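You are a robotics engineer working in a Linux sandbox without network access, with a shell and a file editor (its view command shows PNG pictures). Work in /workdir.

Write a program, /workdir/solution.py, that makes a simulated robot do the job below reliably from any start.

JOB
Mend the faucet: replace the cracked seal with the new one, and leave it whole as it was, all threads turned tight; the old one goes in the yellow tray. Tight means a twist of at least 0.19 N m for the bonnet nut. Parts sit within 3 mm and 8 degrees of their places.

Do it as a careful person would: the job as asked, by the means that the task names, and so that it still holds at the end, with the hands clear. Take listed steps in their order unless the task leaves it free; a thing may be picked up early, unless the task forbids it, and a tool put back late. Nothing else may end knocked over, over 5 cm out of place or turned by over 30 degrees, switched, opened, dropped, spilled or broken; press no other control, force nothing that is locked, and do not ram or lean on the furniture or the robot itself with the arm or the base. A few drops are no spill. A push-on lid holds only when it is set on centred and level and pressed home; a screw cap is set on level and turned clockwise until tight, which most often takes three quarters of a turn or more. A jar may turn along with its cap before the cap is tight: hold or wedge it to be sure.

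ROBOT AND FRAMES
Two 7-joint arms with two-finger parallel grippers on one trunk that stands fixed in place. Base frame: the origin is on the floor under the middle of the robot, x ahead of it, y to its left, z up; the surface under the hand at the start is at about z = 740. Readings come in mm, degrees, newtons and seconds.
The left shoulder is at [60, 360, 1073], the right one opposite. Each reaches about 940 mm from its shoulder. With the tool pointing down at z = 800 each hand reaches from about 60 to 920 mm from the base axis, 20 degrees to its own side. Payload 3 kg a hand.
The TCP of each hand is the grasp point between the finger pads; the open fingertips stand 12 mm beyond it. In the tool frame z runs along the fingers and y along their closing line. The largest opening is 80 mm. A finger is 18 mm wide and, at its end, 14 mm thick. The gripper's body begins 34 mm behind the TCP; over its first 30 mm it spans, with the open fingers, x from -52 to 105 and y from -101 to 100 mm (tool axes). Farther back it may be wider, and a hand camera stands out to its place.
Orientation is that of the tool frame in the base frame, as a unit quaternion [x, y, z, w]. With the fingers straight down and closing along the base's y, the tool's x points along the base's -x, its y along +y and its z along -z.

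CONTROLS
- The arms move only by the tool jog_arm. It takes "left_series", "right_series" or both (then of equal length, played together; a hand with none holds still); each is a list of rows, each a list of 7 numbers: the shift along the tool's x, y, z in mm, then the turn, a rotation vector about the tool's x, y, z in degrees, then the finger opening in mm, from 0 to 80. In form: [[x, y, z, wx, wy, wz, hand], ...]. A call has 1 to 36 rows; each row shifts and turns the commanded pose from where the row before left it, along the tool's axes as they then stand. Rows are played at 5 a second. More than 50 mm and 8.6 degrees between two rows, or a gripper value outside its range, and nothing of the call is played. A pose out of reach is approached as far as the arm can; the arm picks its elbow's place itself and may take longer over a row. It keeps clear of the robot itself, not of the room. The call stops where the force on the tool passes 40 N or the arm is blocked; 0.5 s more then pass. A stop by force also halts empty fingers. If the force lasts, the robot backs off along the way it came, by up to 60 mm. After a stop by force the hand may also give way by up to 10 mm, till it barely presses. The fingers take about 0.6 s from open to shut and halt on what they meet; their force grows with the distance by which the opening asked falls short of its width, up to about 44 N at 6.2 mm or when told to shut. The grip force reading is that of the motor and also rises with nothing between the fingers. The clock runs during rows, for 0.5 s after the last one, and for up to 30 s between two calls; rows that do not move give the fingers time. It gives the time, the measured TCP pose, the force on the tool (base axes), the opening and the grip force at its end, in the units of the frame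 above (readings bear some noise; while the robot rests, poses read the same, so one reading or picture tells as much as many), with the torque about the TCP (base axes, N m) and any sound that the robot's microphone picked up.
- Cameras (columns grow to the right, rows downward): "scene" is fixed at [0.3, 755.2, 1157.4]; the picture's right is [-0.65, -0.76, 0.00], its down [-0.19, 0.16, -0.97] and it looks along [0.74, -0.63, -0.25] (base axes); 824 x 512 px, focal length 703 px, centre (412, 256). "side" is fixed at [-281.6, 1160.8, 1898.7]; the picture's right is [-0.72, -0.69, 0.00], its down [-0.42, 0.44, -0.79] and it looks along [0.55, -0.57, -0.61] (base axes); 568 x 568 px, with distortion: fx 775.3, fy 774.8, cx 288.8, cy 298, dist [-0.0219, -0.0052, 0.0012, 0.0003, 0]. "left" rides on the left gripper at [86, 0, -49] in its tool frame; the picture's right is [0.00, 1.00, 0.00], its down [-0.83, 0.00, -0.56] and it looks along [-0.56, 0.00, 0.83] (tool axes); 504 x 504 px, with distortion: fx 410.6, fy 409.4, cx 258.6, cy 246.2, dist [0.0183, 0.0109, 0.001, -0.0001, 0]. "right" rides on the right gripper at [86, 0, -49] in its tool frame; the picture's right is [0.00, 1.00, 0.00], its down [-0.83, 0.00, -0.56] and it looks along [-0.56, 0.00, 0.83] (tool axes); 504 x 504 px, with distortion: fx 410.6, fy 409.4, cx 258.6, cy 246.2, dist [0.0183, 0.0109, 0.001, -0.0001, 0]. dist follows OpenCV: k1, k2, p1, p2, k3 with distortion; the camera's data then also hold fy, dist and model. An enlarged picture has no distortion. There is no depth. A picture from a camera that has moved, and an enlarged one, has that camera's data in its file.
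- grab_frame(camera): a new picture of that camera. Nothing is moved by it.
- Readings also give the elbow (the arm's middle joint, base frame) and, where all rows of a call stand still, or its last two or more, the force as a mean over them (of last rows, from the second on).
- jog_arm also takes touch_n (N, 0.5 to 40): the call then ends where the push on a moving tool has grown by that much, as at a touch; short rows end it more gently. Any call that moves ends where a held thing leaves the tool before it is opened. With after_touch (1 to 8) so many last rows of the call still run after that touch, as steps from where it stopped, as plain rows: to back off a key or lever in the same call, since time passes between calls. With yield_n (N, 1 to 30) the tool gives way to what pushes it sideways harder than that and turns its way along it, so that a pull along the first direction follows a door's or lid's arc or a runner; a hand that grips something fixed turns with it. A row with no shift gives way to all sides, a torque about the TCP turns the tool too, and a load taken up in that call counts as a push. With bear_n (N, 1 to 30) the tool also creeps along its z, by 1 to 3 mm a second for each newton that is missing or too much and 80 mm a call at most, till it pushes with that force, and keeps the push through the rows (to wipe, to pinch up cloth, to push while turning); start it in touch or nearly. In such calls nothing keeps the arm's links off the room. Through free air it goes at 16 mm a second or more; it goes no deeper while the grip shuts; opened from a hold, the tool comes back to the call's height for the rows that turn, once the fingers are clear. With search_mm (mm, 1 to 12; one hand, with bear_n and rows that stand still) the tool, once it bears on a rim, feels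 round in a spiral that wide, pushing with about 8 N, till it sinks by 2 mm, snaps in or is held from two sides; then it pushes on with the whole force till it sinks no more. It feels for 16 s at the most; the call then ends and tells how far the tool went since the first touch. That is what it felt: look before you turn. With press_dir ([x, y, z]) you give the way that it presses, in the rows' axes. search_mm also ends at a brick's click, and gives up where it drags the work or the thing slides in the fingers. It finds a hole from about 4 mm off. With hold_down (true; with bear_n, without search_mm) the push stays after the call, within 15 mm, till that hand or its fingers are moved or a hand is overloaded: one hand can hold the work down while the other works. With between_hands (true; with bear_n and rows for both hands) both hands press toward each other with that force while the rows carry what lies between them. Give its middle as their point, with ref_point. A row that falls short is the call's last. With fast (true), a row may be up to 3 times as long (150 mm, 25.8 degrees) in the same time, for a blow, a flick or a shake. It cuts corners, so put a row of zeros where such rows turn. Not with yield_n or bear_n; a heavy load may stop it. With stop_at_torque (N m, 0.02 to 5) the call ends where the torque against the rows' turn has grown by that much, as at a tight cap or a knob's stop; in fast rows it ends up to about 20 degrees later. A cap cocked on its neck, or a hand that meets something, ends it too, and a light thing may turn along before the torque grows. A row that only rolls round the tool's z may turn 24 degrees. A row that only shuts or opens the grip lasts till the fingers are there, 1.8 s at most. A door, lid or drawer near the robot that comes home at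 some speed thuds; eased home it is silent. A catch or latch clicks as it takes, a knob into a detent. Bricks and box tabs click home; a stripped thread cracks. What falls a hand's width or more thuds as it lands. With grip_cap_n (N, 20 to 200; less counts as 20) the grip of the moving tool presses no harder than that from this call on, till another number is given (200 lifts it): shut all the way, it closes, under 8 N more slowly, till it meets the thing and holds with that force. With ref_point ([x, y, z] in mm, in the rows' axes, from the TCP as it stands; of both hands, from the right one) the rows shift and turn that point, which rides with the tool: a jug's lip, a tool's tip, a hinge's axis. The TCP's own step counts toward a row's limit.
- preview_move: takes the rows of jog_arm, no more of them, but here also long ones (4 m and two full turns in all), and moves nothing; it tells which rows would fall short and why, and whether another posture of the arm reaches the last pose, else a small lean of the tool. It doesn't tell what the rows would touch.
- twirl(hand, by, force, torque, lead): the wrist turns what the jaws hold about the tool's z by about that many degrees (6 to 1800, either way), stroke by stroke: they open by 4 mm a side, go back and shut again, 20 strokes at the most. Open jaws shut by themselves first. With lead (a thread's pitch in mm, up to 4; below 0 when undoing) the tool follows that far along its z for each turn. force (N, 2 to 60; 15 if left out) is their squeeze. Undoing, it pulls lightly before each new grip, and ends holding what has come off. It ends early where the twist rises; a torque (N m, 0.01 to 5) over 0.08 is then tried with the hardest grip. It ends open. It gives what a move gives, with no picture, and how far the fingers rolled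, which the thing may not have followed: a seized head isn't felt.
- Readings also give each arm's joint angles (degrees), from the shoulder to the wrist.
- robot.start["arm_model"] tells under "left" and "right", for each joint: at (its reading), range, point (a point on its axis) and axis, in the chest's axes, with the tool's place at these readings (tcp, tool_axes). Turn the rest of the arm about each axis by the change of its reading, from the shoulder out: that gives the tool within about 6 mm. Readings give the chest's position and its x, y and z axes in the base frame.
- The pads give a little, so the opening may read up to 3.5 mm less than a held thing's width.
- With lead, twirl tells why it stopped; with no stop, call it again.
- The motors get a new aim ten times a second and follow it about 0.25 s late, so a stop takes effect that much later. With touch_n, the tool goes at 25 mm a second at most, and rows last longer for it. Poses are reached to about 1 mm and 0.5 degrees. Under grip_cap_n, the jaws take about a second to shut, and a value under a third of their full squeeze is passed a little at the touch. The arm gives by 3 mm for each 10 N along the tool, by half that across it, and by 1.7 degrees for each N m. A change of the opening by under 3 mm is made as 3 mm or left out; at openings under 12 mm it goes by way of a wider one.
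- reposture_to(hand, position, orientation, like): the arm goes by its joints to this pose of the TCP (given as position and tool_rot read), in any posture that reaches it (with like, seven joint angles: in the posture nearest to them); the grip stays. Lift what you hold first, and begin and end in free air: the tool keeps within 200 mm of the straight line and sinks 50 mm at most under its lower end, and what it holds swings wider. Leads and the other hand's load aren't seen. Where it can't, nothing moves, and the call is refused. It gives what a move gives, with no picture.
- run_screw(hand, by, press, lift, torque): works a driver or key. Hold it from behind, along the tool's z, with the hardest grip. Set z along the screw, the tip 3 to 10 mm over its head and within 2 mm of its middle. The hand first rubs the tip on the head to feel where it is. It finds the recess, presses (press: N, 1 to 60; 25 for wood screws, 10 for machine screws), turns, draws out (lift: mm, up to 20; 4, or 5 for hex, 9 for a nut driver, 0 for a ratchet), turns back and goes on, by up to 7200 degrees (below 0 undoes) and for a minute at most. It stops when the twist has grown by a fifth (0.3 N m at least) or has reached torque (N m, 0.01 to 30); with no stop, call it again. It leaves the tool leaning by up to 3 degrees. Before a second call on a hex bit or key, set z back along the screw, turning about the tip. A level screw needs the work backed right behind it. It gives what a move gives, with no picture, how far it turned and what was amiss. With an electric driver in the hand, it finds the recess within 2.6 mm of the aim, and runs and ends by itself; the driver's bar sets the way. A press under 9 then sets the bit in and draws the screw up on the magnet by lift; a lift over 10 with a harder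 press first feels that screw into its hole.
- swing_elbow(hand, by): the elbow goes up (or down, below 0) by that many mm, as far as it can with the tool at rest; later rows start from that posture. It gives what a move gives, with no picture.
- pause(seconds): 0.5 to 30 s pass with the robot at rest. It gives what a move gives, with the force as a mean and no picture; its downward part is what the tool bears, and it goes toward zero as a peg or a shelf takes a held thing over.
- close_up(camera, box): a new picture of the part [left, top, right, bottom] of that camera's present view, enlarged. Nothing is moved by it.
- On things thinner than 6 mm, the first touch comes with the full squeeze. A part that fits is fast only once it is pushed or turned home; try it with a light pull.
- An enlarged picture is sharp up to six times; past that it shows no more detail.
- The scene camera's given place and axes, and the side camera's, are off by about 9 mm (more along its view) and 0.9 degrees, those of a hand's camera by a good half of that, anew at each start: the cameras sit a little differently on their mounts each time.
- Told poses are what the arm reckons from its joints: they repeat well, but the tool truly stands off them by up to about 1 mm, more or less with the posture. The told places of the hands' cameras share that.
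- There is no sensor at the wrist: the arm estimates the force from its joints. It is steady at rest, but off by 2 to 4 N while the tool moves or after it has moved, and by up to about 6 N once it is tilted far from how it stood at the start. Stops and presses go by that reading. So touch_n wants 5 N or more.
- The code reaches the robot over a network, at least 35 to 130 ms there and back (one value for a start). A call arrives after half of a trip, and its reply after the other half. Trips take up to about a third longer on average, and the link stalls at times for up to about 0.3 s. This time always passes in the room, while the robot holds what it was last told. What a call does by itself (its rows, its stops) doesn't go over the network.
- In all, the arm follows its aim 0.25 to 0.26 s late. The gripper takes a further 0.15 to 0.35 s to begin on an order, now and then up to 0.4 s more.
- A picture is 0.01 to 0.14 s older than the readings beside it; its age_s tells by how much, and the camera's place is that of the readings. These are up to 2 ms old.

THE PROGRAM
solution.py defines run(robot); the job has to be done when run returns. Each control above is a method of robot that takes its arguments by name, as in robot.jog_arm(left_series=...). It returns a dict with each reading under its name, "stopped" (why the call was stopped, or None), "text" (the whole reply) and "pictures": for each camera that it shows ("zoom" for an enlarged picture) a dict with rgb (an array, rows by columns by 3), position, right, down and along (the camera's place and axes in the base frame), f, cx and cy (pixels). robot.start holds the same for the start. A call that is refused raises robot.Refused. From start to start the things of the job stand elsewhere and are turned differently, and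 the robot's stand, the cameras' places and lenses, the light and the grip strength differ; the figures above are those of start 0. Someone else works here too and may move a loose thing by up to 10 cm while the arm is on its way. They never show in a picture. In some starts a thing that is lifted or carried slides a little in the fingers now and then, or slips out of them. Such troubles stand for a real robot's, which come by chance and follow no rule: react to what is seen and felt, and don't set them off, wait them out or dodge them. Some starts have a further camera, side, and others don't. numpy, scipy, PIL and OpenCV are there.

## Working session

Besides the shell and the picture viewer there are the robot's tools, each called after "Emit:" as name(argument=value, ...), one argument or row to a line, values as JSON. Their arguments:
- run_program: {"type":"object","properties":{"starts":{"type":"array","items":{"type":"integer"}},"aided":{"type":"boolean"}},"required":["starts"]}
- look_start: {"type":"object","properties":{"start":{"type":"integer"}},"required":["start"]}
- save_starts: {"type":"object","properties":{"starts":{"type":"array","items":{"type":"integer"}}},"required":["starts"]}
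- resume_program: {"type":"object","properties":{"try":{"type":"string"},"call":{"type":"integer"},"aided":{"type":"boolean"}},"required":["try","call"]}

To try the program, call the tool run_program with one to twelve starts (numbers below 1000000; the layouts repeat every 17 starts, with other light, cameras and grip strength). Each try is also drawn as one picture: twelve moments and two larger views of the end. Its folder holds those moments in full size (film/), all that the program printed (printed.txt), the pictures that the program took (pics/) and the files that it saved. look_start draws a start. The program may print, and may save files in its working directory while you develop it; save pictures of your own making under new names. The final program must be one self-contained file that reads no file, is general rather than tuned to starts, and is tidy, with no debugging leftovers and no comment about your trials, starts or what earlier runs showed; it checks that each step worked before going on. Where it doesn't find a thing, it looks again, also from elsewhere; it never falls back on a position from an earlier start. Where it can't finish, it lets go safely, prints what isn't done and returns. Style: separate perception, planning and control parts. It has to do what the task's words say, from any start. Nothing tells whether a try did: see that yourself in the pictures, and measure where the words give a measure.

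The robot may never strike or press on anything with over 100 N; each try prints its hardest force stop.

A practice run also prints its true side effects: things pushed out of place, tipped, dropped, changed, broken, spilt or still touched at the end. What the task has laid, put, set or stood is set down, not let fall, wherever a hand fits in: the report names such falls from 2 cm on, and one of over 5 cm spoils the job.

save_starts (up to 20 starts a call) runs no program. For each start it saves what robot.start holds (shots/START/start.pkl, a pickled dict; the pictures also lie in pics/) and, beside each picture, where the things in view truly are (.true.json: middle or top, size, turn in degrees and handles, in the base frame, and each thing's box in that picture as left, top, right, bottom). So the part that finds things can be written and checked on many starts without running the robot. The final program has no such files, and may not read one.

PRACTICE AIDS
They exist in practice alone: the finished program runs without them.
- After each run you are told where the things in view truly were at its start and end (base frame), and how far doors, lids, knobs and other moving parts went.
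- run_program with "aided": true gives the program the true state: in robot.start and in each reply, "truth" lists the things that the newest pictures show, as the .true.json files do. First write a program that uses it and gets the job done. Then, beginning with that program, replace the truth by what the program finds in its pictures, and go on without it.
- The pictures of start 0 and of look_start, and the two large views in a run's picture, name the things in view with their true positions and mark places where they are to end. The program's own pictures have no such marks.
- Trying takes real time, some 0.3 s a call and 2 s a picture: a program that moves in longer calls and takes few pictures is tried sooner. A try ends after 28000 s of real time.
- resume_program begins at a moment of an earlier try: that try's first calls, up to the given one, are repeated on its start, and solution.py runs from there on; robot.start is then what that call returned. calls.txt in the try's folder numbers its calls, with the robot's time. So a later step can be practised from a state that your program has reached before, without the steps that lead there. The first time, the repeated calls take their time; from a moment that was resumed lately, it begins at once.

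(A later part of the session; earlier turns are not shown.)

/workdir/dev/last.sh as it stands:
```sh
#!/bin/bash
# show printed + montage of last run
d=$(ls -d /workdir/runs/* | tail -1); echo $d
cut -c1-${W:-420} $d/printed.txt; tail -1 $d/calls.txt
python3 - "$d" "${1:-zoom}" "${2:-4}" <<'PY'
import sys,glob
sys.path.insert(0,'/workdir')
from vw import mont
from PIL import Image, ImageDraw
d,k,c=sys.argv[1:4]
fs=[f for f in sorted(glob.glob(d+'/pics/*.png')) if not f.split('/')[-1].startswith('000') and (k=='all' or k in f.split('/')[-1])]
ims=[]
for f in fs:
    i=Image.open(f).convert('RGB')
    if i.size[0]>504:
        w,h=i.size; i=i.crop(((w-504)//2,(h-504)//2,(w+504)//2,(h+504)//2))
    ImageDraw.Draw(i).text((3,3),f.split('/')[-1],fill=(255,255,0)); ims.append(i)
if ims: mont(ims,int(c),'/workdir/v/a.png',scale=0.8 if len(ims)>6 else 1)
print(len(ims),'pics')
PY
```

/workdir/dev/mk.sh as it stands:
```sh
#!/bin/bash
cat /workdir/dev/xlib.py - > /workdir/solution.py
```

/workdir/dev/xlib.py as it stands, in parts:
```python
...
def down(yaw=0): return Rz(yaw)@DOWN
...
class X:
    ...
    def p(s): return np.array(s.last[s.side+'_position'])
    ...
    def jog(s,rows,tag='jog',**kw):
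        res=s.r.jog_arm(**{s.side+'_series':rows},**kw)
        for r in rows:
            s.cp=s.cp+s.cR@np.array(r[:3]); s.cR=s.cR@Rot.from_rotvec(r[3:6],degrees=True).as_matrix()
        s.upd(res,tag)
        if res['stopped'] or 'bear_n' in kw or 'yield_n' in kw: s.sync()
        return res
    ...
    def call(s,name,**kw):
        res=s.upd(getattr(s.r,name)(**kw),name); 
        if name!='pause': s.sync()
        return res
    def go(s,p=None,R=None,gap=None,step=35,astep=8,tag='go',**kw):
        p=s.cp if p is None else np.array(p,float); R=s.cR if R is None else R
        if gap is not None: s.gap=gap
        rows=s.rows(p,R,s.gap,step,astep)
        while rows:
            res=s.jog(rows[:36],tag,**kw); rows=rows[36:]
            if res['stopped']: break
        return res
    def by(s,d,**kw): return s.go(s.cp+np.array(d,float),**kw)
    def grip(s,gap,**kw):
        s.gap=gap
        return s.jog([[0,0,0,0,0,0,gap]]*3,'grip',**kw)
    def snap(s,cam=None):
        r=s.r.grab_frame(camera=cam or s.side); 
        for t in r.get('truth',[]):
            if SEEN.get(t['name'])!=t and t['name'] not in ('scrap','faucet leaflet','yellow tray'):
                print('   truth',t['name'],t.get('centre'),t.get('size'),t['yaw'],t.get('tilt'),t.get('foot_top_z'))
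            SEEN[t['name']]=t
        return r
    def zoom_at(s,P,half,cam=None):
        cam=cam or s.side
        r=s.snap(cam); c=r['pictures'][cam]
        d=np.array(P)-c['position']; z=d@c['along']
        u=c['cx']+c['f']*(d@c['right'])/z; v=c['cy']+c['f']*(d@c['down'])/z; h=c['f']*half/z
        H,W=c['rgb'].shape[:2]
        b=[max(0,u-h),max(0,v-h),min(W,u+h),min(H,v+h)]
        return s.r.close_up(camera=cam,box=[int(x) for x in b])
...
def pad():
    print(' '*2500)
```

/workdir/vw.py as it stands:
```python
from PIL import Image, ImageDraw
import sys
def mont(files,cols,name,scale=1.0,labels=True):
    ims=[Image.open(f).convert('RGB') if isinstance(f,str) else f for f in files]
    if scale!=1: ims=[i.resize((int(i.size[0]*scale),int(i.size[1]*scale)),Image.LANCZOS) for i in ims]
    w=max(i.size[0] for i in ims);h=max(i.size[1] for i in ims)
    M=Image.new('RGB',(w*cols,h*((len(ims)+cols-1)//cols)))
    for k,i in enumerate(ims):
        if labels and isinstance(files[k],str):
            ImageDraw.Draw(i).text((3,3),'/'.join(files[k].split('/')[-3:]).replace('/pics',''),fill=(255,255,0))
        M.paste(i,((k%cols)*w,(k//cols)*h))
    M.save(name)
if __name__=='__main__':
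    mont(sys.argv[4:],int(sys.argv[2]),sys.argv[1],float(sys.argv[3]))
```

View /workdir/v/a.png

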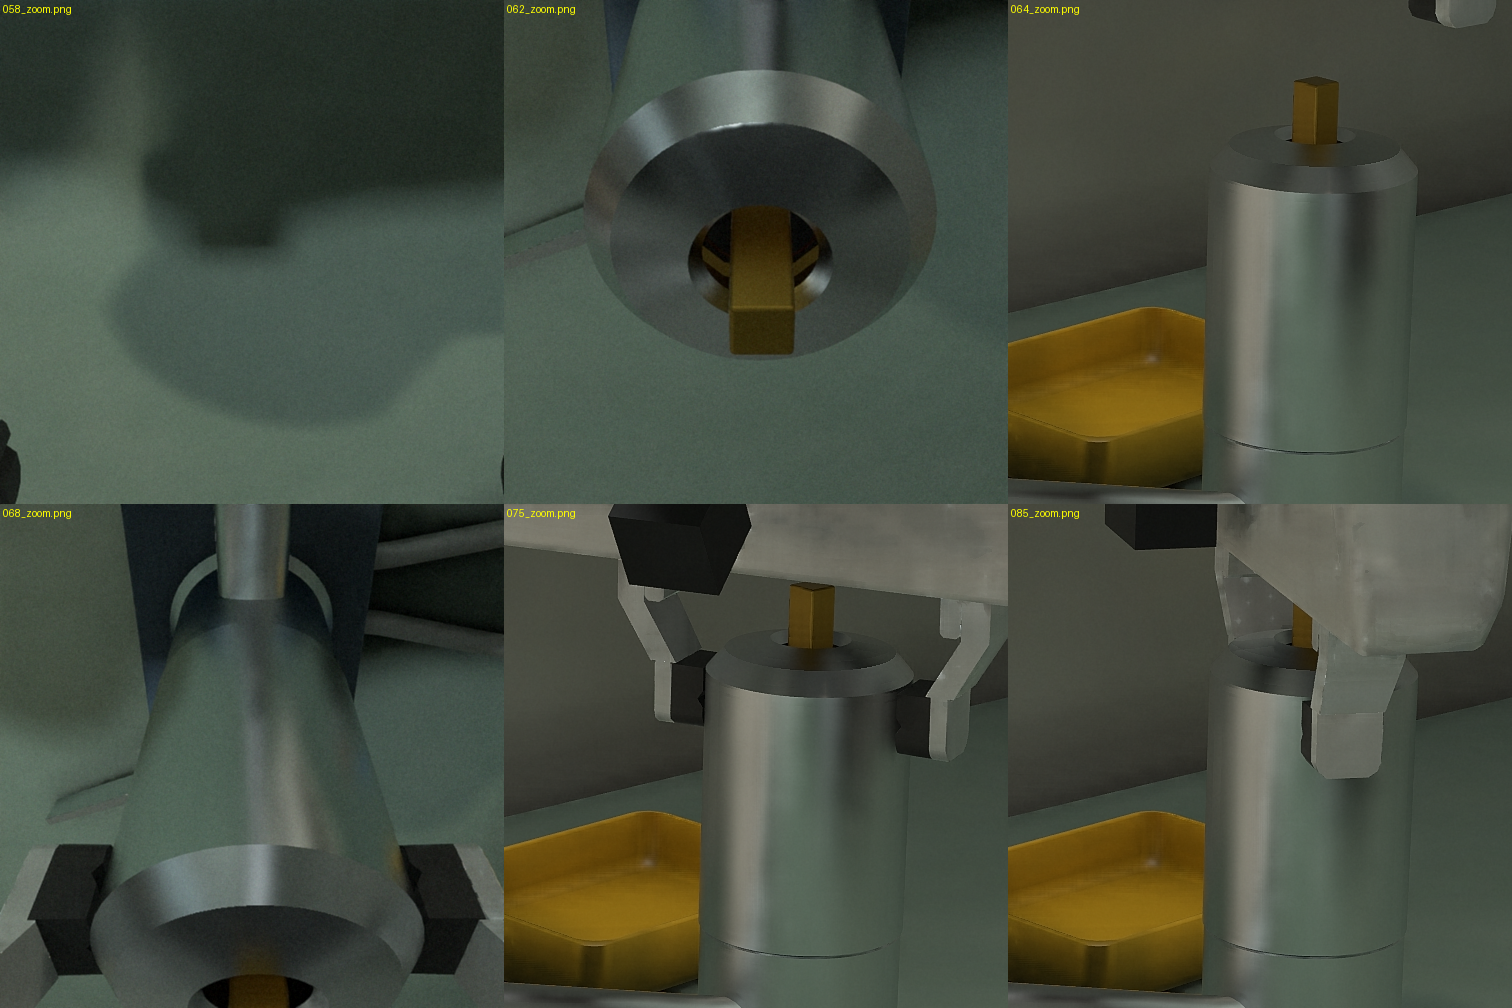

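```bash
cd /workdir; paste runs/005_start0/calls.txt runs/006_start0/calls.txt | head -42; head -12 runs/005_start0/printed.txt | cut -c1-250
```

```text
1 2.2 s jog_arm	1 2.2 s jog_arm
2 5.2 s jog_arm	2 5.2 s jog_arm
3 6.2 s jog_arm	3 6.2 s jog_arm
4 6.3 s grab_frame	4 6.3 s grab_frame
5 6.4 s close_up	5 6.4 s close_up
6 7.8 s jog_arm	6 7.8 s jog_arm
7 10.9 s jog_arm	7 10.9 s jog_arm
8 11.0 s grab_frame	8 11.0 s grab_frame
9 11.1 s close_up	9 11.1 s close_up
10 12.1 s jog_arm	10 12.1 s jog_arm
11 13.3 s jog_arm	11 13.3 s jog_arm
12 14.3 s jog_arm	12 14.3 s jog_arm
13 15.3 s jog_arm	13 15.3 s jog_arm
14 16.3 s jog_arm	14 16.3 s jog_arm
15 18.5 s jog_arm	15 18.5 s jog_arm
16 20.7 s jog_arm	16 20.5 s jog_arm
17 22.7 s jog_arm	17 22.5 s jog_arm
18 25.5 s jog_arm	18 25.5 s jog_arm
19 26.9 s jog_arm	19 27.5 s jog_arm
20 27.0 s grab_frame	20 27.6 s grab_frame
21 27.1 s close_up	21 27.6 s close_up
22 28.1 s jog_arm	22 28.7 s jog_arm
23 28.2 s grab_frame	23 28.8 s grab_frame
24 28.3 s close_up	24 28.8 s close_up
25 28.4 s grab_frame	25 28.9 s grab_frame
26 28.5 s close_up	26 29.0 s close_up
27 30.3 s jog_arm	27 30.9 s jog_arm
28 32.5 s jog_arm	28 33.1 s jog_arm
29 32.6 s grab_frame	29 33.1 s grab_frame
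30 32.7 s close_up	30 33.2 s close_up
31 34.3 s jog_arm	31 35.0 s jog_arm
32 37.0 s jog_arm	32 38.8 s jog_arm
33 37.1 s grab_frame	33 38.9 s grab_frame
34 37.2 s close_up	34 39.0 s close_up
35 38.2 s jog_arm	35 40.0 s jog_arm
36 39.2 s jog_arm	36 41.0 s jog_arm
37 40.2 s jog_arm	37 42.0 s jog_arm
38 40.3 s grab_frame	38 44.0 s jog_arm
39 40.4 s close_up	39 46.8 s jog_arm
	40 49.3 s jog_arm
	41 51.9 s jog_arm
	42 53.7 s jog_arm
[go] t=20.7 p=[450.3 -50.  991.9] d=[0.3 0.  0.9] e=[-90.16   0.    -0.16] F=[0.6, 0.3, -0.4] T=[0.09, 0.26, -0.05] gap=39.5 gf=26.4 stop=None []
[go] t=22.7 p=[450.4 -51.1 770.3] d=[ 0.4 -1.1  0.3] e=[-90.16  -0.08  -0.24] F=[0.6, 0.2, -0.4] T=[0.02, 0.13, -0.06] gap=39.5 gf=26.4 stop=None []
[go] t=25.5 p=[450.5 -51.  755.1] d=[ 0.5 -1.  10.1] e=[-90.16   0.    -0.16] F=[0.7, 0.2, 0.2] T=[0.04, 0.07, 0.06] gap=39.5 gf=27.1 stop=stopped in row 11 (left hand): the force on the tool changed by as much as was asked; the commanded pose now li
[grip] t=26.9 p=[450.5 -51.  755.2] d=[0.  0.  0.1] e=[-90.16   0.    -0.16] F=[0.8, -0.1, 0.4] T=[0.03, 0.07, 0.07] gap=60.6 gf=0.1 stop=None []
   truth [('new seal', [674.0, -53.0, 744.0], [34.0, 34.0, 9.0], -175.0, 0, [740.0, 749.0]), ('faucet handle', [451.0, -15.0, 757.0], [112.0, 40.0, 35.0], -90.0, 0, [740.0, 775.0]), ('trim sleeve', [670.0, 70.0, 879.0], [56.0, 56.0, 81.0], -90.0, 0, 
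[go] t=28.1 p=[450.6 -50.  815.2] d=[0.1 1.  0.1] e=[-90.16   0.    -0.16] F=[0.6, -0.2, -1.3] T=[0.01, 0.16, -0.07] gap=60.6 gf=0.1 stop=None []
   truth [('new seal', [674.0, -53.0, 744.0], [34.0, 34.0, 9.0], -175.0, 0, [740.0, 749.0]), ('faucet handle', [451.0, -15.0, 757.0], [112.0, 40.0, 35.0], -90.0, 0, [740.0, 775.0]), ('trim sleeve', [670.0, 70.0, 879.0], [56.0, 56.0, 81.0], -90.0, 0, 
   truth [('new seal', [674.0, -53.0, 744.0], [34.0, 34.0, 9.0], -175.0, 0, [740.0, 749.0]), ('faucet cartridge', [670.0, 70.0, 899.0], [35.0, 35.0, 69.0], -90.0, 0, [865.0, 934.0]), ('faucet handle', [451.0, -15.0, 757.0], [112.0, 40.0, 35.0], -90.0
[go] t=30.3 p=[449.7 -49.1 991.3] d=[-0.3  0.9  0.3] e=[-90.16   0.    -0.16] F=[0.9, -0.5, -1.6] T=[0.09, 0.11, -0.07] gap=80.1 gf=0.0 stop=None []
[go] t=32.5 p=[670.2  70.9 970.3] d=[0.2 0.9 0.3] e=[-89.92   0.     0.16] F=[-0.8, -1.1, -1.8] T=[0.15, -0.02, -0.07] gap=80.1 gf=0.1 stop=None []
   truth [('new seal', [674.0, -53.0, 744.0], [34.0, 34.0, 9.0], -175.0, 0, [740.0, 749.0]), ('faucet cartridge', [670.0, 70.0, 899.0], [35.0, 35.0, 69.0], -90.0, 0, [865.0, 934.0]), ('pressure ring', [670.0, 70.0, 900.0], [35.0, 35.0, 9.0], -90.0, 0
[go] t=34.3 p=[669.8  70.6 905.1] d=[-0.2  0.6  0.1] e=[-89.92  -0.08   0.24] F=[0.3, -0.7, 0.2] T=[0.01, 0.16, 0.08] gap=80.1 gf=0.1 stop=None []
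```

View /workdir/runs/006_start0/film.png

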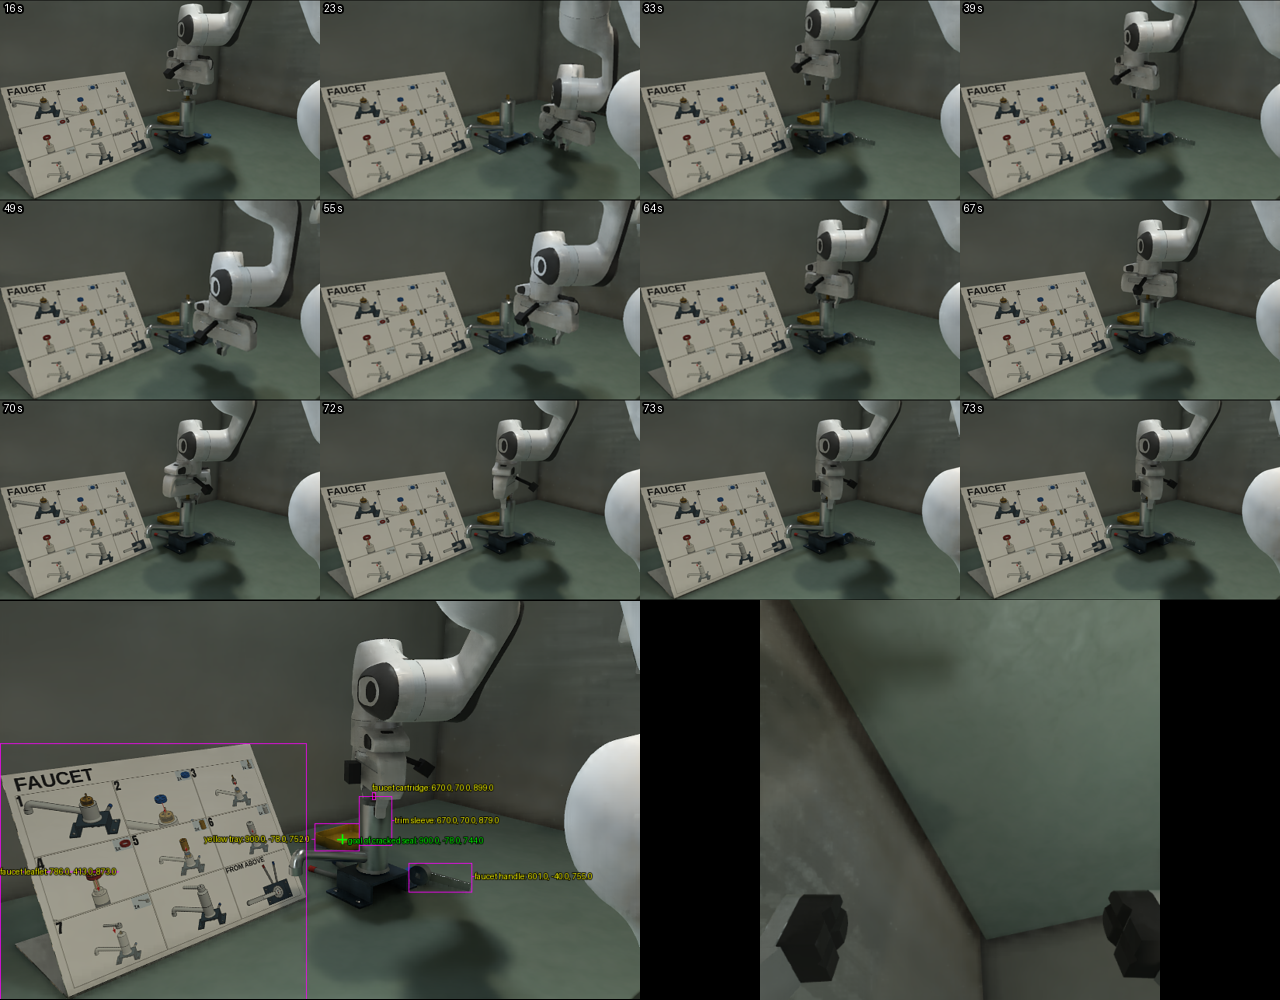

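```bash
cd /workdir; cat >> dev/xlib.py <<'EOF'
def take(L,p,yaw=-90,up=60,gap=80):
    L.go([p[0],p[1],1000],down(yaw),gap=gap)
    L.go(p,step=20)
    L.grip(0)
    L.by([0,0,8],step=2)
    L.by([0,0,up],step=15)
def put(L,p):
    L.go([p[0],p[1],L.cp[2]])
    L.go([p[0],p[1],p[2]+8])
    L.go([p[0],p[1],p[2]-6],step=2,touch_n=6)
    L.grip(80)
    L.by([0,0,60])
EOF
dev/mk.sh <<'EOF'
def run(robot):
    L=X(robot,'left'); Rr=X(robot,'right')
    Rr.go([400,-400,1150],down(-20))
    take(L,[670,70,936],up=20)
    put(L,[450,-50,755]); L.go([450,-50,1000])
    take(L,[670,70,905],up=100)
    put(L,[450,150,807])
    L.zoom_at([450,150,800],60)
    L.go([450,150,991],gap=80)
    L.go([670,70,970],down(-90))
    L.zoom_at([670,70,910],40)
    L.zoom_at([670,70,880],70,'scene')
    L.go([670,70,903],down(-90),step=15)
    L.grip(0,grip_cap_n=200)
    L.zoom_at([670,70,905],45)
    for i in range(4):
        L.jog([[0,0,0,0,0,-3,0]]*2)
    L.zoom_at([670,70,880],70,'scene')
    for i in range(4):
        L.jog([[0,0,0,0,0,-8,0]]*4)
        L.snap('scene')
    L.zoom_at([670,70,880],70,'scene')
    pad()
EOF
```

```text
(no output)
```

Emit:
run_program(
  starts=[0],
  aided=true,
)

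```text
start 0: the program ran to its end; ended at 57 s after 50 calls; force stops 0; side effects: mx bonnet is still touched; picture: runs/007_start0/film.png
truly, at the start (base frame, mm): new seal middle [674.0, -53.0, 744.0], turned -175.0 degrees; faucet handle middle [670.0, 107.0, 936.0], turned -90.0 degrees; trim sleeve middle [670.0, 70.0, 879.0], turned -90.0 degrees; scrap top [900.0, -78.0, 744.0], turned -87.0 degrees
truly, at the end (base frame, mm): new seal middle [674.0, -53.0, 744.0], turned -175.0 degrees; faucet cartridge middle [670.0, 70.0, 899.0], turned -90.0 degrees; pressure ring middle [670.0, 70.0, 900.0], turned -90.0 degrees; faucet handle middle [451.0, -15.0, 757.0], turned -90.0 degrees; bonnet nut middle [670.0, 70.0, 877.0], turned 62.0 degrees; trim sleeve middle [450.0, 150.0, 780.0], turned -90.0 degrees; scrap top [900.0, -78.0, 744.0], turned -87.0 degrees; yellow tray middle [900.0, -78.0, 752.0], turned -87.0 degrees; faucet leaflet middle [786.0, 413.0, 873.0], turned -84.0 degrees
```

```bash
cd /workdir; W=260 dev/last.sh zoom 3
```

```text
/workdir/runs/007_start0
[go] t=2.4 p=[ 399.6 -399.6 1150.7] d=[-0.4  0.4  0.7] e=[-19.7   0.   -0. ] F=[-0.3, -0.9, -0.6] T=[0.3, -0.03, -0.01] gap=80.1 gf=0.1 stop=None []
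[go] t=5.4 p=[670.4  70.  999.7] d=[ 0.4  0.  -0.3] e=[-90.16   0.    -0.  ] F=[0.4, -0.2, 0.3] T=[0.06, 0.11, -0.06] gap=80.1 gf=0.2 stop=None []
[go] t=6.8 p=[670.6  70.5 935.7] d=[ 0.6  0.5 -0.3] e=[-89.84  -0.08  -0.08] F=[0.2, 0.7, -1.0] T=[-0.08, 0.02, 0.02] gap=80.1 gf=0.1 stop=None []
[grip] t=8.6 p=[670.5  70.6 935.6] d=[ 0.5  0.6 -0.4] e=[-89.84  -0.08  -0.08] F=[0.0, 0.7, -1.3] T=[-0.12, -0.01, 0.0] gap=39.5 gf=44.0 stop=None []
[go] t=10.0 p=[670.4  70.8 944. ] d=[0.4 0.8 0. ] e=[-89.84  -0.08  -0.08] F=[0.4, 1.1, -1.8] T=[-0.11, 0.0, -0.12] gap=39.5 gf=43.5 stop=None []
[go] t=11.0 p=[670.3  70.5 963.4] d=[ 0.3  0.5 -0.6] e=[-89.84  -0.08  -0.08] F=[-0.5, -0.4, -3.0] T=[-0.06, 0.07, -0.16] gap=39.5 gf=43.4 stop=None []
[go] t=13.2 p=[450.4 -49.1 963. ] d=[ 0.4  0.9 -1. ] e=[-89.84  -0.16   0.  ] F=[0.7, -0.8, -1.5] T=[0.16, 0.14, -0.12] gap=39.5 gf=43.4 stop=None []
[go] t=15.1 p=[450.5 -49.9 762.1] d=[ 0.5  0.1 -0.9] e=[-89.84  -0.08  -0.08] F=[0.1, -0.5, -0.6] T=[0.11, 0.09, -0.01] gap=39.5 gf=43.7 stop=None []
[go] t=17.2 p=[450.8 -50.5 754.5] d=[ 0.8 -0.5  5.5] e=[-89.84  -0.08  -0.08] F=[0.4, 0.0, 1.3] T=[0.03, 0.08, 0.03] gap=39.5 gf=43.1 stop=stopped in row 7 (left hand): the force on the tool changed by as much as was asked; the commanded pose now lies on the r
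[grip] t=18.8 p=[450.8 -50.5 754.5] d=[0. 0. 0.] e=[-89.84  -0.16   0.  ] F=[0.7, -0.4, 0.8] T=[0.02, 0.1, 0.01] gap=79.3 gf=0.1 stop=None []
[go] t=19.8 p=[450.8 -49.2 814.5] d=[0.  1.3 0. ] e=[-89.84  -0.08  -0.08] F=[0.7, -0.6, -0.4] T=[0.04, 0.11, -0.02] gap=79.3 gf=0.1 stop=None []
[go] t=21.5 p=[450.  -49.1 999.8] d=[-0.   0.9 -0.2] e=[-89.84  -0.08  -0.08] F=[0.8, -0.5, -0.3] T=[0.11, 0.19, -0.03] gap=79.3 gf=0.1 stop=None []
[go] t=23.7 p=[ 669.6   69.8 1000.3] d=[-0.4 -0.2  0.3] e=[-90.     0.    -0.16] F=[-0.5, 0.1, -1.1] T=[-0.04, -0.04, -0.11] gap=79.3 gf=0.1 stop=None []
[go] t=25.3 p=[669.6  69.6 905.1] d=[-0.4 -0.4  0.1] e=[-90.   0.  -0.] F=[0.6, 0.0, 1.0] T=[0.04, 0.23, -0.05] gap=79.3 gf=0.1 stop=None []
[grip] t=27.4 p=[670.   69.6 905.2] d=[ 0.  -0.4  0.2] e=[-90.   0.  -0.] F=[0.6, 0.1, 0.4] T=[-0.04, 0.19, -0.02] gap=55.4 gf=43.9 stop=None []
[go] t=28.8 p=[669.8  69.6 911.9] d=[-0.2 -0.4 -1.1] e=[-90.     0.16  -0.  ] F=[1.3, -0.2, -1.3] T=[0.06, 0.09, -0.13] gap=55.4 gf=43.4 stop=None ['heard: pop']
[go] t=30.8 p=[ 669.5   70.  1013.2] d=[-0.5  0.   0.2] e=[-90.     0.16  -0.  ] F=[1.4, -0.6, -2.8] T=[0.01, 0.17, -0.23] gap=55.4 gf=44.0 stop=None []
[go] t=33.0 p=[ 450.1  149.8 1012.8] d=[ 0.1 -0.2 -0.2] e=[-90.     0.16  -0.  ] F=[1.2, -0.4, -0.5] T=[0.07, 0.13, -0.07] gap=55.4 gf=44.7 stop=None []
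[go] t=34.8 p=[449.7 149.8 815.2] d=[-0.3 -0.2  0.2] e=[-90.   0.  -0.] F=[0.7, 0.0, 1.1] T=[0.13, 0.13, -0.06] gap=55.4 gf=44.0 stop=None []
[go] t=36.7 p=[449.9 150.  807.4] d=[-0.1 -0.   6.4] e=[-90.   0.  -0.] F=[0.3, -0.4, 0.6] T=[0.01, -0.03, 0.01] gap=55.4 gf=44.3 stop=stopped in row 7 (left hand): the force on the tool changed by as much as was asked; the commanded pose now lies on the row's
[grip] t=38.3 p=[449.9 150.  807.4] d=[0. 0. 0.] e=[-90.     0.16  -0.  ] F=[0.5, -0.6, 0.9] T=[0.04, -0.02, -0.02] gap=80.1 gf=0.1 stop=None []
[go] t=39.3 p=[449.8 150.5 867.6] d=[-0.1  0.5  0.2] e=[-90.     0.08  -0.08] F=[0.8, -1.3, -1.7] T=[0.13, 0.1, -0.05] gap=80.1 gf=0.1 stop=None []
   truth new seal [674.0, -53.0, 744.0] [34.0, 34.0, 9.0] -175.0 0 [740.0, 749.0]
   truth faucet handle [451.0, -15.0, 757.0] [112.0, 40.0, 35.0] -90.0 0 [740.0, 775.0]
   truth trim sleeve [450.0, 150.0, 780.0] [56.0, 56.0, 81.0] -90.0 0 [740.0, 821.0]
[go] t=40.9 p=[449.9 149.8 990.7] d=[-0.1 -0.2 -0.3] e=[-90.     0.16  -0.  ] F=[0.2, -0.2, -1.3] T=[0.07, 0.05, -0.08] gap=80.1 gf=0.1 stop=None []
[go] t=42.9 p=[669.9  69.4 969.8] d=[-0.1 -0.6 -0.2] e=[-90.     0.16  -0.  ] F=[1.1, -0.3, 1.2] T=[0.04, 0.21, -0.03] gap=80.1 gf=0.0 stop=None []
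   truth faucet cartridge [670.0, 70.0, 899.0] [35.0, 35.0, 69.0] -90.0 0 [865.0, 934.0]
   truth pressure ring [670.0, 70.0, 900.0] [35.0, 35.0, 9.0] -90.0 0 [896.0, 905.0]
   truth bonnet nut [670.0, 70.0, 876.0] [48.0, 48.0, 65.0] -90.0 0 [844.0, 909.0]
[go] t=44.9 p=[670.4  69.9 902.9] d=[ 0.4 -0.1 -0.1] e=[-90.     0.16  -0.  ] F=[0.6, 0.2, 0.8] T=[-0.02, 0.29, 0.03] gap=80.1 gf=0.1 stop=None []
[grip] t=46.7 p=[670.   70.2 902.9] d=[-0.   0.2 -0.1] e=[-90.     0.16  -0.  ] F=[0.8, 0.6, 0.9] T=[-0.08, 0.19, -0.04] gap=47.6 gf=44.0 stop=None []
[jog] t=47.9 p=[670.1  70.2 902.9] d=[ 0.1  0.2 -0.1] e=[-84.57   0.08  -0.08] F=[1.3, -0.8, 0.1] T=[0.12, 0.22, -0.17] gap=47.6 gf=44.0 stop=None []
[jog] t=48.9 p=[670.1  70.2 902.9] d=[ 0.1  0.2 -0.1] e=[-78.55   0.16  -0.02] F=[1.3, -0.6, 0.0] T=[0.18, 0.14, -0.23] gap=47.6 gf=43.5 stop=None []
[jog] t=49.9 p=[670.1  70.2 903. ] d=[0.1 0.2 0. ] e=[-72.5    0.16  -0.02] F=[0.7, 0.0, -0.3] T=[0.07, 0.19, -0.21] gap=47.6 gf=43.9 stop=None []
[jog] t=50.9 p=[670.2  70.2 903. ] d=[0.2 0.2 0. ] e=[-66.17   0.06  -0.1 ] F=[0.9, -0.4, -0.7] T=[0.04, 0.2, -0.05] gap=47.6 gf=44.4 stop=None []
   truth bonnet nut [670.0, 70.0, 877.0] [48.0, 48.0, 65.0] -66.0 0 [844.0, 909.0]
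[jog] t=52.5 p=[670.3  70.4 903.1] d=[0.3 0.4 0.1] e=[-33.94   0.11   0.03] F=[2.8, 1.0, -0.9] T=[-0.02, 0.16, 0.03] gap=47.6 gf=43.6 stop=None []
   truth bonnet nut [670.0, 70.0, 877.0] [48.0, 48.0, 65.0] -34.0 0 [844.0, 909.0]
[jog] t=54.0 p=[670.3  70.7 903. ] d=[0.3 0.7 0. ] e=[-1.83  0.11  0.  ] F=[2.8, 1.1, 0.3] T=[0.07, 0.0, -0.06] gap=47.6 gf=44.5 stop=None []
   truth bonnet nut [670.0, 70.0, 877.0] [48.0, 48.0, 65.0] -2.0 0 [844.0, 909.0]
[jog] t=55.5 p=[670.3  70.9 903.1] d=[0.3 0.9 0.1] e=[30.13  0.03  0.11] F=[1.7, 2.3, -0.2] T=[-0.03, -0.02, -0.1] gap=47.6 gf=44.1 stop=None []
   truth bonnet nut [670.0, 70.0, 877.0] [48.0, 48.0, 65.0] 30.0 0 [844.0, 910.0]
[jog] t=57.1 p=[670.1  71.1 903.3] d=[0.1 1.1 0.3] e=[62.01  0.16  0.04] F=[1.0, 1.5, 0.7] T=[0.18, -0.04, -0.02] gap=47.6 gf=44.0 stop=None []
   truth bonnet nut [670.0, 70.0, 877.0] [48.0, 48.0, 65.0] 62.0 0 [845.0, 910.0]
                                                                                                                                                                                                                                                                    
50 57.4 s close_up
6 pics
```

View /workdir/v/a.png

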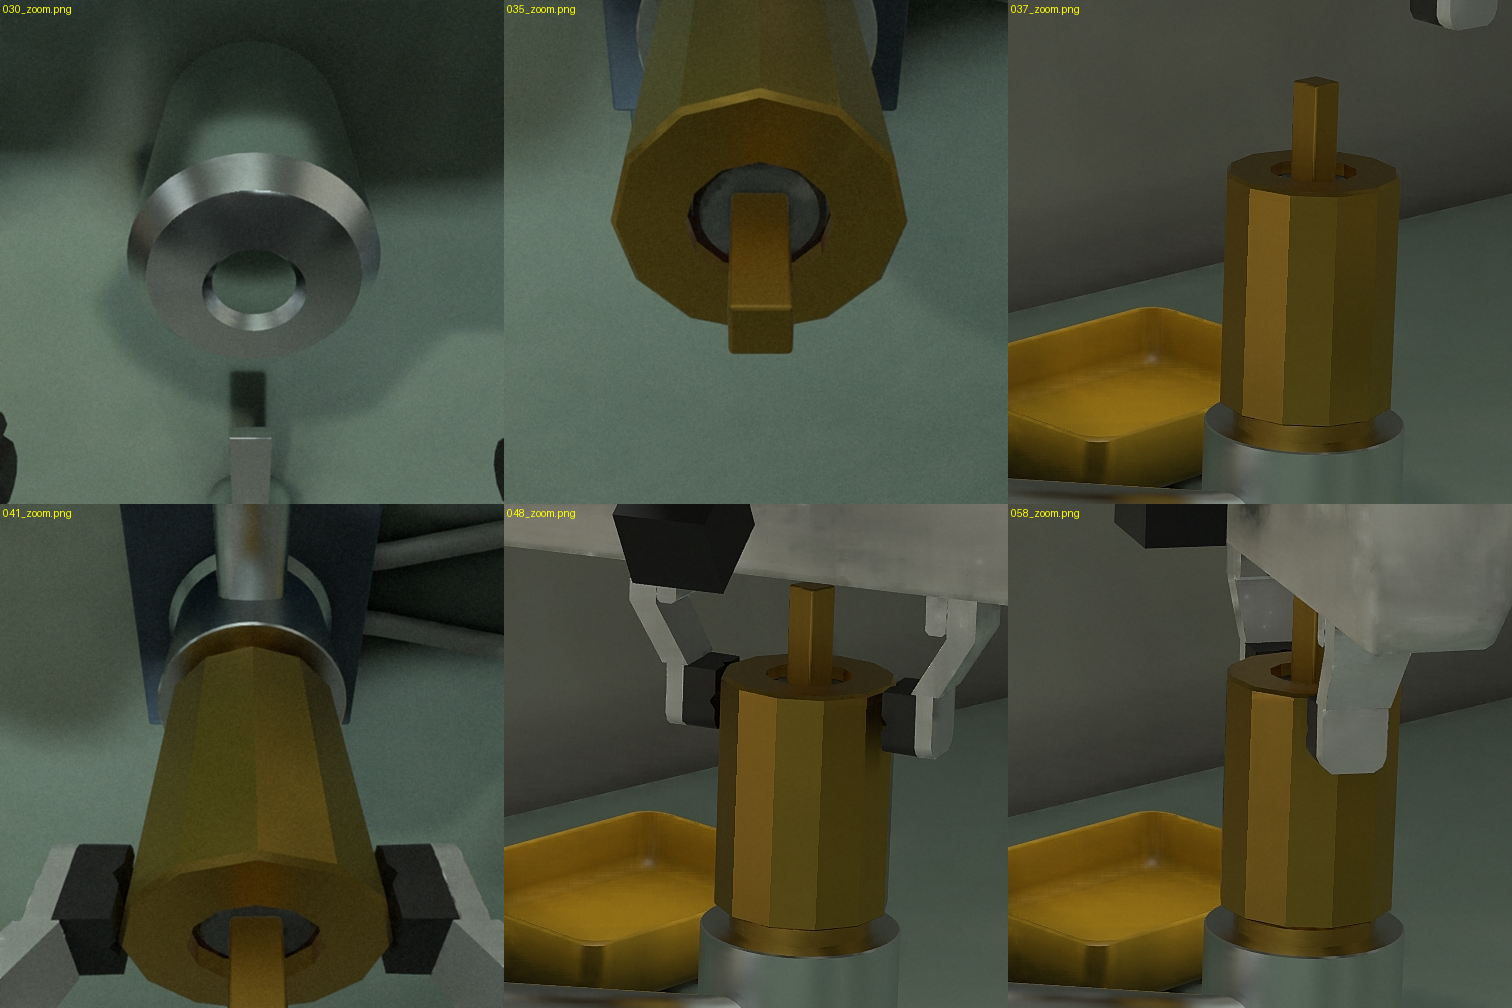

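```bash
cd /workdir; dev/mk.sh <<'EOF'
def roll(L,deg,dz=0,**kw):
    n=int(np.ceil(abs(deg)/20))
    return L.jog([[0,0,-dz/n,0,0,-deg/n,L.gap]]*n,'roll',**kw)
def run(robot):
    L=X(robot,'left',0)
    L.cp=np.array([670,70,903.]); L.cR=down(62)
    for k in range(7):
        L.grip(58); roll(L,-180); L.grip(0)
        roll(L,180,1.0)
        L.snap('scene')
        r=L.by([0,0,3],step=1)
        L.snap('scene')
        if r['left_ft_force'][2]>-4.5: break
        L.by([0,0,-3],step=1)
    L.by([0,0,5],step=1,touch_n=8)
    L.zoom_at([670,70,860],40,'scene')
    pad()
EOF
```

```text
(no output)
```

Emit:
resume_program(
  try="007_start0",
  call=47,
  aided=true,
)

```text
start 0: the program ran to its end; ended at 101 s after 34 calls; force stops 0; side effects: mx bonnet is still touched; picture: runs/008_start0/film.png
truly, at the start (base frame, mm): new seal middle [674.0, -53.0, 744.0], turned -175.0 degrees; faucet handle middle [670.0, 107.0, 936.0], turned -90.0 degrees; trim sleeve middle [670.0, 70.0, 879.0], turned -90.0 degrees; scrap top [900.0, -78.0, 744.0], turned -87.0 degrees
truly, at the end (base frame, mm): new seal middle [674.0, -53.0, 744.0], turned -175.0 degrees; faucet cartridge middle [670.0, 70.0, 899.0], turned -90.0 degrees; faucet handle middle [451.0, -15.0, 757.0], turned -90.0 degrees; bonnet nut middle [670.0, 70.0, 880.0], turned 64.0 degrees; trim sleeve middle [450.0, 150.0, 780.0], turned -90.0 degrees; scrap top [900.0, -78.0, 744.0], turned -87.0 degrees; yellow tray middle [900.0, -78.0, 752.0], turned -87.0 degrees; faucet leaflet middle [786.0, 413.0, 873.0], turned -84.0 degrees
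```

```bash
cd /workdir; W=220 dev/last.sh zoom 3
```

```text
/workdir/runs/008_start0
[grip] t=58.7 p=[669.9  70.3 902.7] d=[-0.1  0.3 -0.3] e=[62.01  0.06  0.1 ] F=[-0.2, -0.7, -0.3] T=[0.13, 0.06, -0.04] gap=57.7 gf=0.0 stop=None []
[roll] t=61.2 p=[669.9  70.4 903.1] d=[-0.1  0.4  0.1] e=[-118.51    0.08    0.35] F=[0.4, -0.1, -0.4] T=[0.04, 0.22, -0.07] gap=57.7 gf=0.0 stop=None []
[grip] t=62.8 p=[669.8  70.1 903.1] d=[-0.2  0.1  0.1] e=[-118.15    0.08    0.35] F=[0.7, 0.2, -0.3] T=[-0.01, 0.28, -0.04] gap=47.6 gf=44.7 stop=None []
[roll] t=65.3 p=[670.1  71.1 903.4] d=[ 0.1  1.1 -0.6] e=[62.26  0.2  -0.12] F=[2.3, 1.5, -0.1] T=[0.07, 0.02, -0.18] gap=47.6 gf=44.2 stop=None []
   truth new seal [674.0, -53.0, 744.0] [34.0, 34.0, 9.0] -175.0 0 [740.0, 749.0]
   truth faucet cartridge [670.0, 70.0, 899.0] [35.0, 35.0, 69.0] -90.0 0 [865.0, 934.0]
   truth faucet handle [451.0, -15.0, 757.0] [112.0, 40.0, 35.0] -90.0 0 [740.0, 775.0]
   truth bonnet nut [670.0, 70.0, 878.0] [48.0, 48.0, 65.0] -117.0 0 [845.0, 910.0]
   truth trim sleeve [450.0, 150.0, 780.0] [56.0, 56.0, 81.0] -90.0 0 [740.0, 821.0]
[go] t=66.6 p=[670.1  71.1 903.4] d=[ 0.1  1.1 -3.6] e=[62.26  0.2  -0.12] F=[4.2, 0.4, -5.4] T=[0.01, -0.01, -0.14] gap=47.6 gf=44.3 stop=None []
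[go] t=67.9 p=[670.1  71.1 903.4] d=[ 0.1  1.1 -0.6] e=[62.26  0.2  -0.12] F=[2.2, 1.3, 0.0] T=[0.07, 0.03, -0.16] gap=47.6 gf=44.1 stop=None []
[grip] t=69.3 p=[670.2  69.7 903.5] d=[ 0.2 -0.3 -0.5] e=[61.75  0.2  -0.12] F=[-0.4, -0.2, -0.2] T=[-0.02, 0.03, -0.2] gap=57.7 gf=0.0 stop=None []
[roll] t=71.7 p=[669.4  70.3 903.6] d=[-0.6  0.3 -0.4] e=[-118.41    0.06    0.1 ] F=[0.8, -1.2, -0.5] T=[0.14, 0.15, -0.01] gap=57.7 gf=0.1 stop=None []
[grip] t=73.3 p=[669.7  70.2 903.6] d=[-0.3  0.2 -0.4] e=[-118.15    0.16    0.04] F=[1.0, -1.4, -0.5] T=[0.13, 0.19, -0.12] gap=47.6 gf=44.0 stop=None []
[roll] t=75.7 p=[670.1  71.  904.2] d=[ 0.1  1.  -0.8] e=[62.01  0.   -0.  ] F=[1.8, 1.2, -0.4] T=[0.17, 0.08, -0.11] gap=47.6 gf=44.0 stop=None []
   truth bonnet nut [670.0, 70.0, 879.0] [48.0, 48.0, 65.0] 63.0 0 [846.0, 911.0]
[go] t=77.0 p=[670.1  71.  904.2] d=[ 0.1  1.  -3.8] e=[62.26  0.   -0.  ] F=[4.0, -0.2, -6.0] T=[0.14, 0.01, -0.12] gap=47.6 gf=43.9 stop=None []
[go] t=78.2 p=[670.1  71.  904.2] d=[ 0.1  1.  -0.8] e=[62.26  0.   -0.  ] F=[2.8, 0.4, -0.3] T=[0.18, 0.05, -0.1] gap=47.6 gf=44.0 stop=None []
[grip] t=79.8 p=[669.5  70.1 904.1] d=[-0.5  0.1 -0.9] e=[62.26  0.   -0.  ] F=[0.3, -1.0, -0.2] T=[0.19, 0.14, -0.1] gap=57.7 gf=0.0 stop=None []
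[roll] t=82.2 p=[669.6  70.  904. ] d=[-0.4  0.  -1. ] e=[-118.41    0.14   -0.22] F=[0.2, -0.4, 0.2] T=[0.06, 0.09, -0.04] gap=57.7 gf=0.0 stop=None []
[grip] t=83.8 p=[669.2  69.5 904.5] d=[-0.8 -0.5 -0.5] e=[-118.15   -0.2     0.12] F=[-1.9, -2.2, -0.2] T=[0.16, -0.01, -0.07] gap=47.6 gf=43.8 stop=None []
[roll] t=86.2 p=[670.4  71.6 905.3] d=[ 0.4  1.6 -0.7] e=[62.52  0.28  0.23] F=[2.1, 1.2, -0.7] T=[0.12, 0.07, -0.15] gap=47.6 gf=44.1 stop=None []
   truth bonnet nut [670.0, 70.0, 879.0] [48.0, 48.0, 65.0] -116.0 0 [847.0, 912.0]
[go] t=87.5 p=[670.5  71.6 905.3] d=[ 0.5  1.6 -3.7] e=[62.52  0.28  0.23] F=[1.8, 1.2, -5.2] T=[0.13, -0.05, -0.17] gap=47.6 gf=43.5 stop=None []
[go] t=88.8 p=[670.5  71.6 905.3] d=[ 0.5  1.6 -0.7] e=[62.52  0.28  0.23] F=[0.0, 2.2, -0.1] T=[0.16, -0.01, -0.17] gap=47.6 gf=44.3 stop=None []
[grip] t=90.9 p=[670.5  71.7 905.3] d=[ 0.5  1.7 -0.7] e=[62.67  0.28  0.23] F=[-0.3, -1.9, -0.1] T=[0.19, 0.03, -0.17] gap=57.7 gf=0.0 stop=None []
[roll] t=93.3 p=[669.6  70.  905.9] d=[-0.4  0.  -0.1] e=[-118.41    0.06    0.1 ] F=[0.5, -1.0, -1.4] T=[0.08, 0.12, -0.01] gap=57.7 gf=0.1 stop=None []
[grip] t=94.9 p=[669.5  69.8 905.7] d=[-0.5 -0.2 -0.3] e=[-118.31    0.06    0.1 ] F=[0.8, -1.1, -1.0] T=[0.09, 0.12, -0.02] gap=47.6 gf=44.5 stop=None []
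[roll] t=97.5 p=[670.2  71.3 906.1] d=[ 0.2  1.3 -0.9] e=[62.26  0.1  -0.06] F=[-0.3, 2.7, 1.4] T=[0.06, 0.17, -0.17] gap=47.6 gf=43.9 stop=None []
   truth bonnet nut [670.0, 70.0, 880.0] [48.0, 48.0, 65.0] 64.0 0 [848.0, 913.0]
[go] t=98.8 p=[670.2  71.3 906.1] d=[ 0.2  1.3 -3.9] e=[62.26  0.1  -0.06] F=[1.7, 1.8, -4.2] T=[0.0, 0.07, -0.16] gap=47.6 gf=44.3 stop=None []
[go] t=100.6 p=[670.2  71.3 906.1] d=[ 0.2  1.3 -8.9] e=[62.26  0.1  -0.06] F=[2.9, 1.2, 0.7] T=[0.07, 0.19, -0.12] gap=47.6 gf=43.7 stop=stopped in row 5 (left hand): the force on the tool changed by as much as was aske
                                                                                                                                                                                                                            
81 100.8 s close_up
1 pics
```

```bash
cd /workdir; cat >> dev/xlib.py <<'EOF'
def roll(L,deg,dz=0,**kw):
    n=int(np.ceil(abs(deg)/20))
    return L.jog([[0,0,-dz/n,0,0,-deg/n,L.gap]]*n,'roll',**kw)
EOF
dev/mk.sh <<'EOF'
def run(robot):
    L=X(robot,'left',0)
    L.grip(58); L.go([670,70,906],down(-90),astep=8)
    L.snap('scene')
    for k in range(4):
        r=L.call('twirl',hand='left',by=-360,force=30,lead=-1.5)
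        print(r['text'].split('chest axes')[-1], r['stopped'])
        L.snap('scene')
        if r['left_finger_gap']<50: break
    L.zoom_at([670,70,860],40,'scene')
    pad()
EOF
```

```text
(no output)
```

Emit:
resume_program(
  try="008_start0",
  call=81,
  aided=true,
)

```text
start 0: the program ran to its end; ended at 167 s after 9 calls; force stops 0; side effects: mx bonnet is still touched; picture: runs/009_start0/film.png
truly, at the start (base frame, mm): new seal middle [674.0, -53.0, 744.0], turned -175.0 degrees; faucet handle middle [670.0, 107.0, 936.0], turned -90.0 degrees; trim sleeve middle [670.0, 70.0, 879.0], turned -90.0 degrees; scrap top [900.0, -78.0, 744.0], turned -87.0 degrees
truly, at the end (base frame, mm): new seal middle [674.0, -53.0, 744.0], turned -175.0 degrees; faucet cartridge middle [670.0, 70.0, 899.0], turned -90.0 degrees; pressure ring middle [670.0, 70.0, 900.0], turned -90.0 degrees; faucet handle middle [451.0, -15.0, 757.0], turned -90.0 degrees; bonnet nut middle [670.0, 70.0, 888.0], turned 66.0 degrees; trim sleeve middle [450.0, 150.0, 780.0], turned -90.0 degrees; scrap top [900.0, -78.0, 744.0], turned -87.0 degrees; yellow tray middle [900.0, -78.0, 752.0], turned -87.0 degrees; faucet leaflet middle [786.0, 413.0, 873.0], turned -84.0 degrees
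```

```bash
cd /workdir; W=620 dev/last.sh zoom 3
```

```text
/workdir/runs/009_start0
[grip] t=102.4 p=[669.8  70.7 906.4] d=[-0.4 -0.7  0.2] e=[62.26  0.1  -0.06] F=[1.4, 0.0, 0.1] T=[-0.05, 0.18, -0.14] gap=57.7 gf=0.0 stop=None []
[go] t=107.0 p=[669.6  68.  906.4] d=[-0.4 -2.   0.4] e=[-90.49  -0.16   0.49] F=[1.4, -0.7, -0.7] T=[0.14, 0.25, -0.02] gap=57.7 gf=0.1 stop=None []
   truth new seal [674.0, -53.0, 744.0] [34.0, 34.0, 9.0] -175.0 0 [740.0, 749.0]
   truth faucet cartridge [670.0, 70.0, 899.0] [35.0, 35.0, 69.0] -90.0 0 [865.0, 934.0]
   truth pressure ring [670.0, 70.0, 900.0] [35.0, 35.0, 9.0] -90.0 0 [896.0, 905.0]
   truth faucet handle [451.0, -15.0, 757.0] [112.0, 40.0, 35.0] -90.0 0 [740.0, 775.0]
   truth bonnet nut [670.0, 70.0, 880.0] [48.0, 48.0, 65.0] 64.0 0 [848.0, 913.0]
   truth trim sleeve [450.0, 150.0, 780.0] [56.0, 56.0, 81.0] -90.0 0 [740.0, 821.0]
[twirl] t=133.1 p=[669.8  70.9 907.9] d=[-0.2  0.9  1.9] e=[90.    0.32  0.16] F=[0.6, -0.4, -1.1] T=[0.03, 0.11, 0.01] gap=71.5 gf=0.1 stop=None ['fingers rolled: -360.0', 'strokes: 3']
: [[1.0, 0.0, 0.0], [0.0, 1.0, 0.0], [0.0, 0.0, 1.0]]
fingers rolled: -360.0
strokes: 3 None
   truth bonnet nut [670.0, 70.0, 882.0] [48.0, 48.0, 65.0] 65.0 0 [849.0, 914.0]
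[twirl] t=166.5 p=[670.1  71.2 913.1] d=[0.3 0.3 5.2] e=[90.49  0.32 -0.33] F=[-0.9, 0.5, -2.5] T=[-0.1, -0.08, -0.17] gap=47.6 gf=26.4 stop=it has come off its thread and is still held ['fingers rolled: -360.0', 'strokes: 3', 'stopped: it has come off its thread and is still held']
: [[1.0, 0.0, 0.0], [0.0, 1.0, 0.0], [0.0, 0.0, 1.0]]
fingers rolled: -360.0
strokes: 3
stopped: it has come off its thread and is still held it has come off its thread and is still held
   truth bonnet nut [670.0, 70.0, 887.0] [48.0, 48.0, 65.0] 66.0 0 [854.0, 920.0]
                                                                                                                                                                                                                                                                                                                                                                                                                                                                                                                                                                                                                                            
90 166.8 s close_up
2 pics
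```

```bash
cd /workdir; dev/mk.sh <<'EOF'
def run(robot):
    L=X(robot,'left',0)
    L.grip(0,grip_cap_n=200)
    L.by([0,0,95],step=15)
    L.zoom_at([670,70,900],40,'scene')
    L.go([550,280,1008],down(0))
    put(L,[550,280,798])
    L.zoom_at([550,280,800],45)
    L.go([550,280,1000])
    L.go([670,70,970],down(-90))
    L.zoom_at([670,70,900],40)
    L.zoom_at([670,70,885],50,'scene')
    L.go([670,70,909],down(-90),step=15,gap=55)
    L.grip(0,grip_cap_n=25)
    L.zoom_at([670,70,900],30)
    L.zoom_at([670,70,885],50,'scene')
    L.by([0,0,6],step=1)
    L.by([0,0,45],step=10)
    L.zoom_at([670,70,900],50,'scene')
    L.go([420,300,1000])
    put(L,[420,300,753])
    L.zoom_at([420,300,745],30)
    L.go([420,300,1000])
    L.go([670,70,970],down(-90))
    L.zoom_at([670,70,890],40)
    pad()
EOF
```

```text
(no output)
```

Emit:
resume_program(
  try="009_start0",
  call=90,
  aided=true,
)

```text
start 0: the program ran to its end; ended at 209 s after 40 calls; force stops 0; side effects: none; picture: runs/010_start0/film.png
truly, at the start (base frame, mm): new seal middle [674.0, -53.0, 744.0], turned -175.0 degrees; faucet handle middle [670.0, 107.0, 936.0], turned -90.0 degrees; trim sleeve middle [670.0, 70.0, 879.0], turned -90.0 degrees; scrap top [900.0, -78.0, 744.0], turned -87.0 degrees
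truly, at the end (base frame, mm): new seal middle [674.0, -53.0, 744.0], turned -175.0 degrees; faucet cartridge middle [670.0, 70.0, 899.0], turned -90.0 degrees; pressure ring middle [420.0, 302.0, 744.0], turned -89.0 degrees; faucet handle middle [451.0, -15.0, 757.0], turned -90.0 degrees; bonnet nut middle [551.0, 279.0, 773.0], turned -24.0 degrees; trim sleeve middle [450.0, 150.0, 780.0], turned -90.0 degrees; cracked seal middle [670.0, 70.0, 860.0], turned -90.0 degrees; scrap top [900.0, -78.0, 744.0], turned -87.0 degrees; yellow tray middle [900.0, -78.0, 752.0], turned -87.0 degrees; faucet leaflet middle [786.0, 413.0, 873.0], turned -84.0 degrees
```

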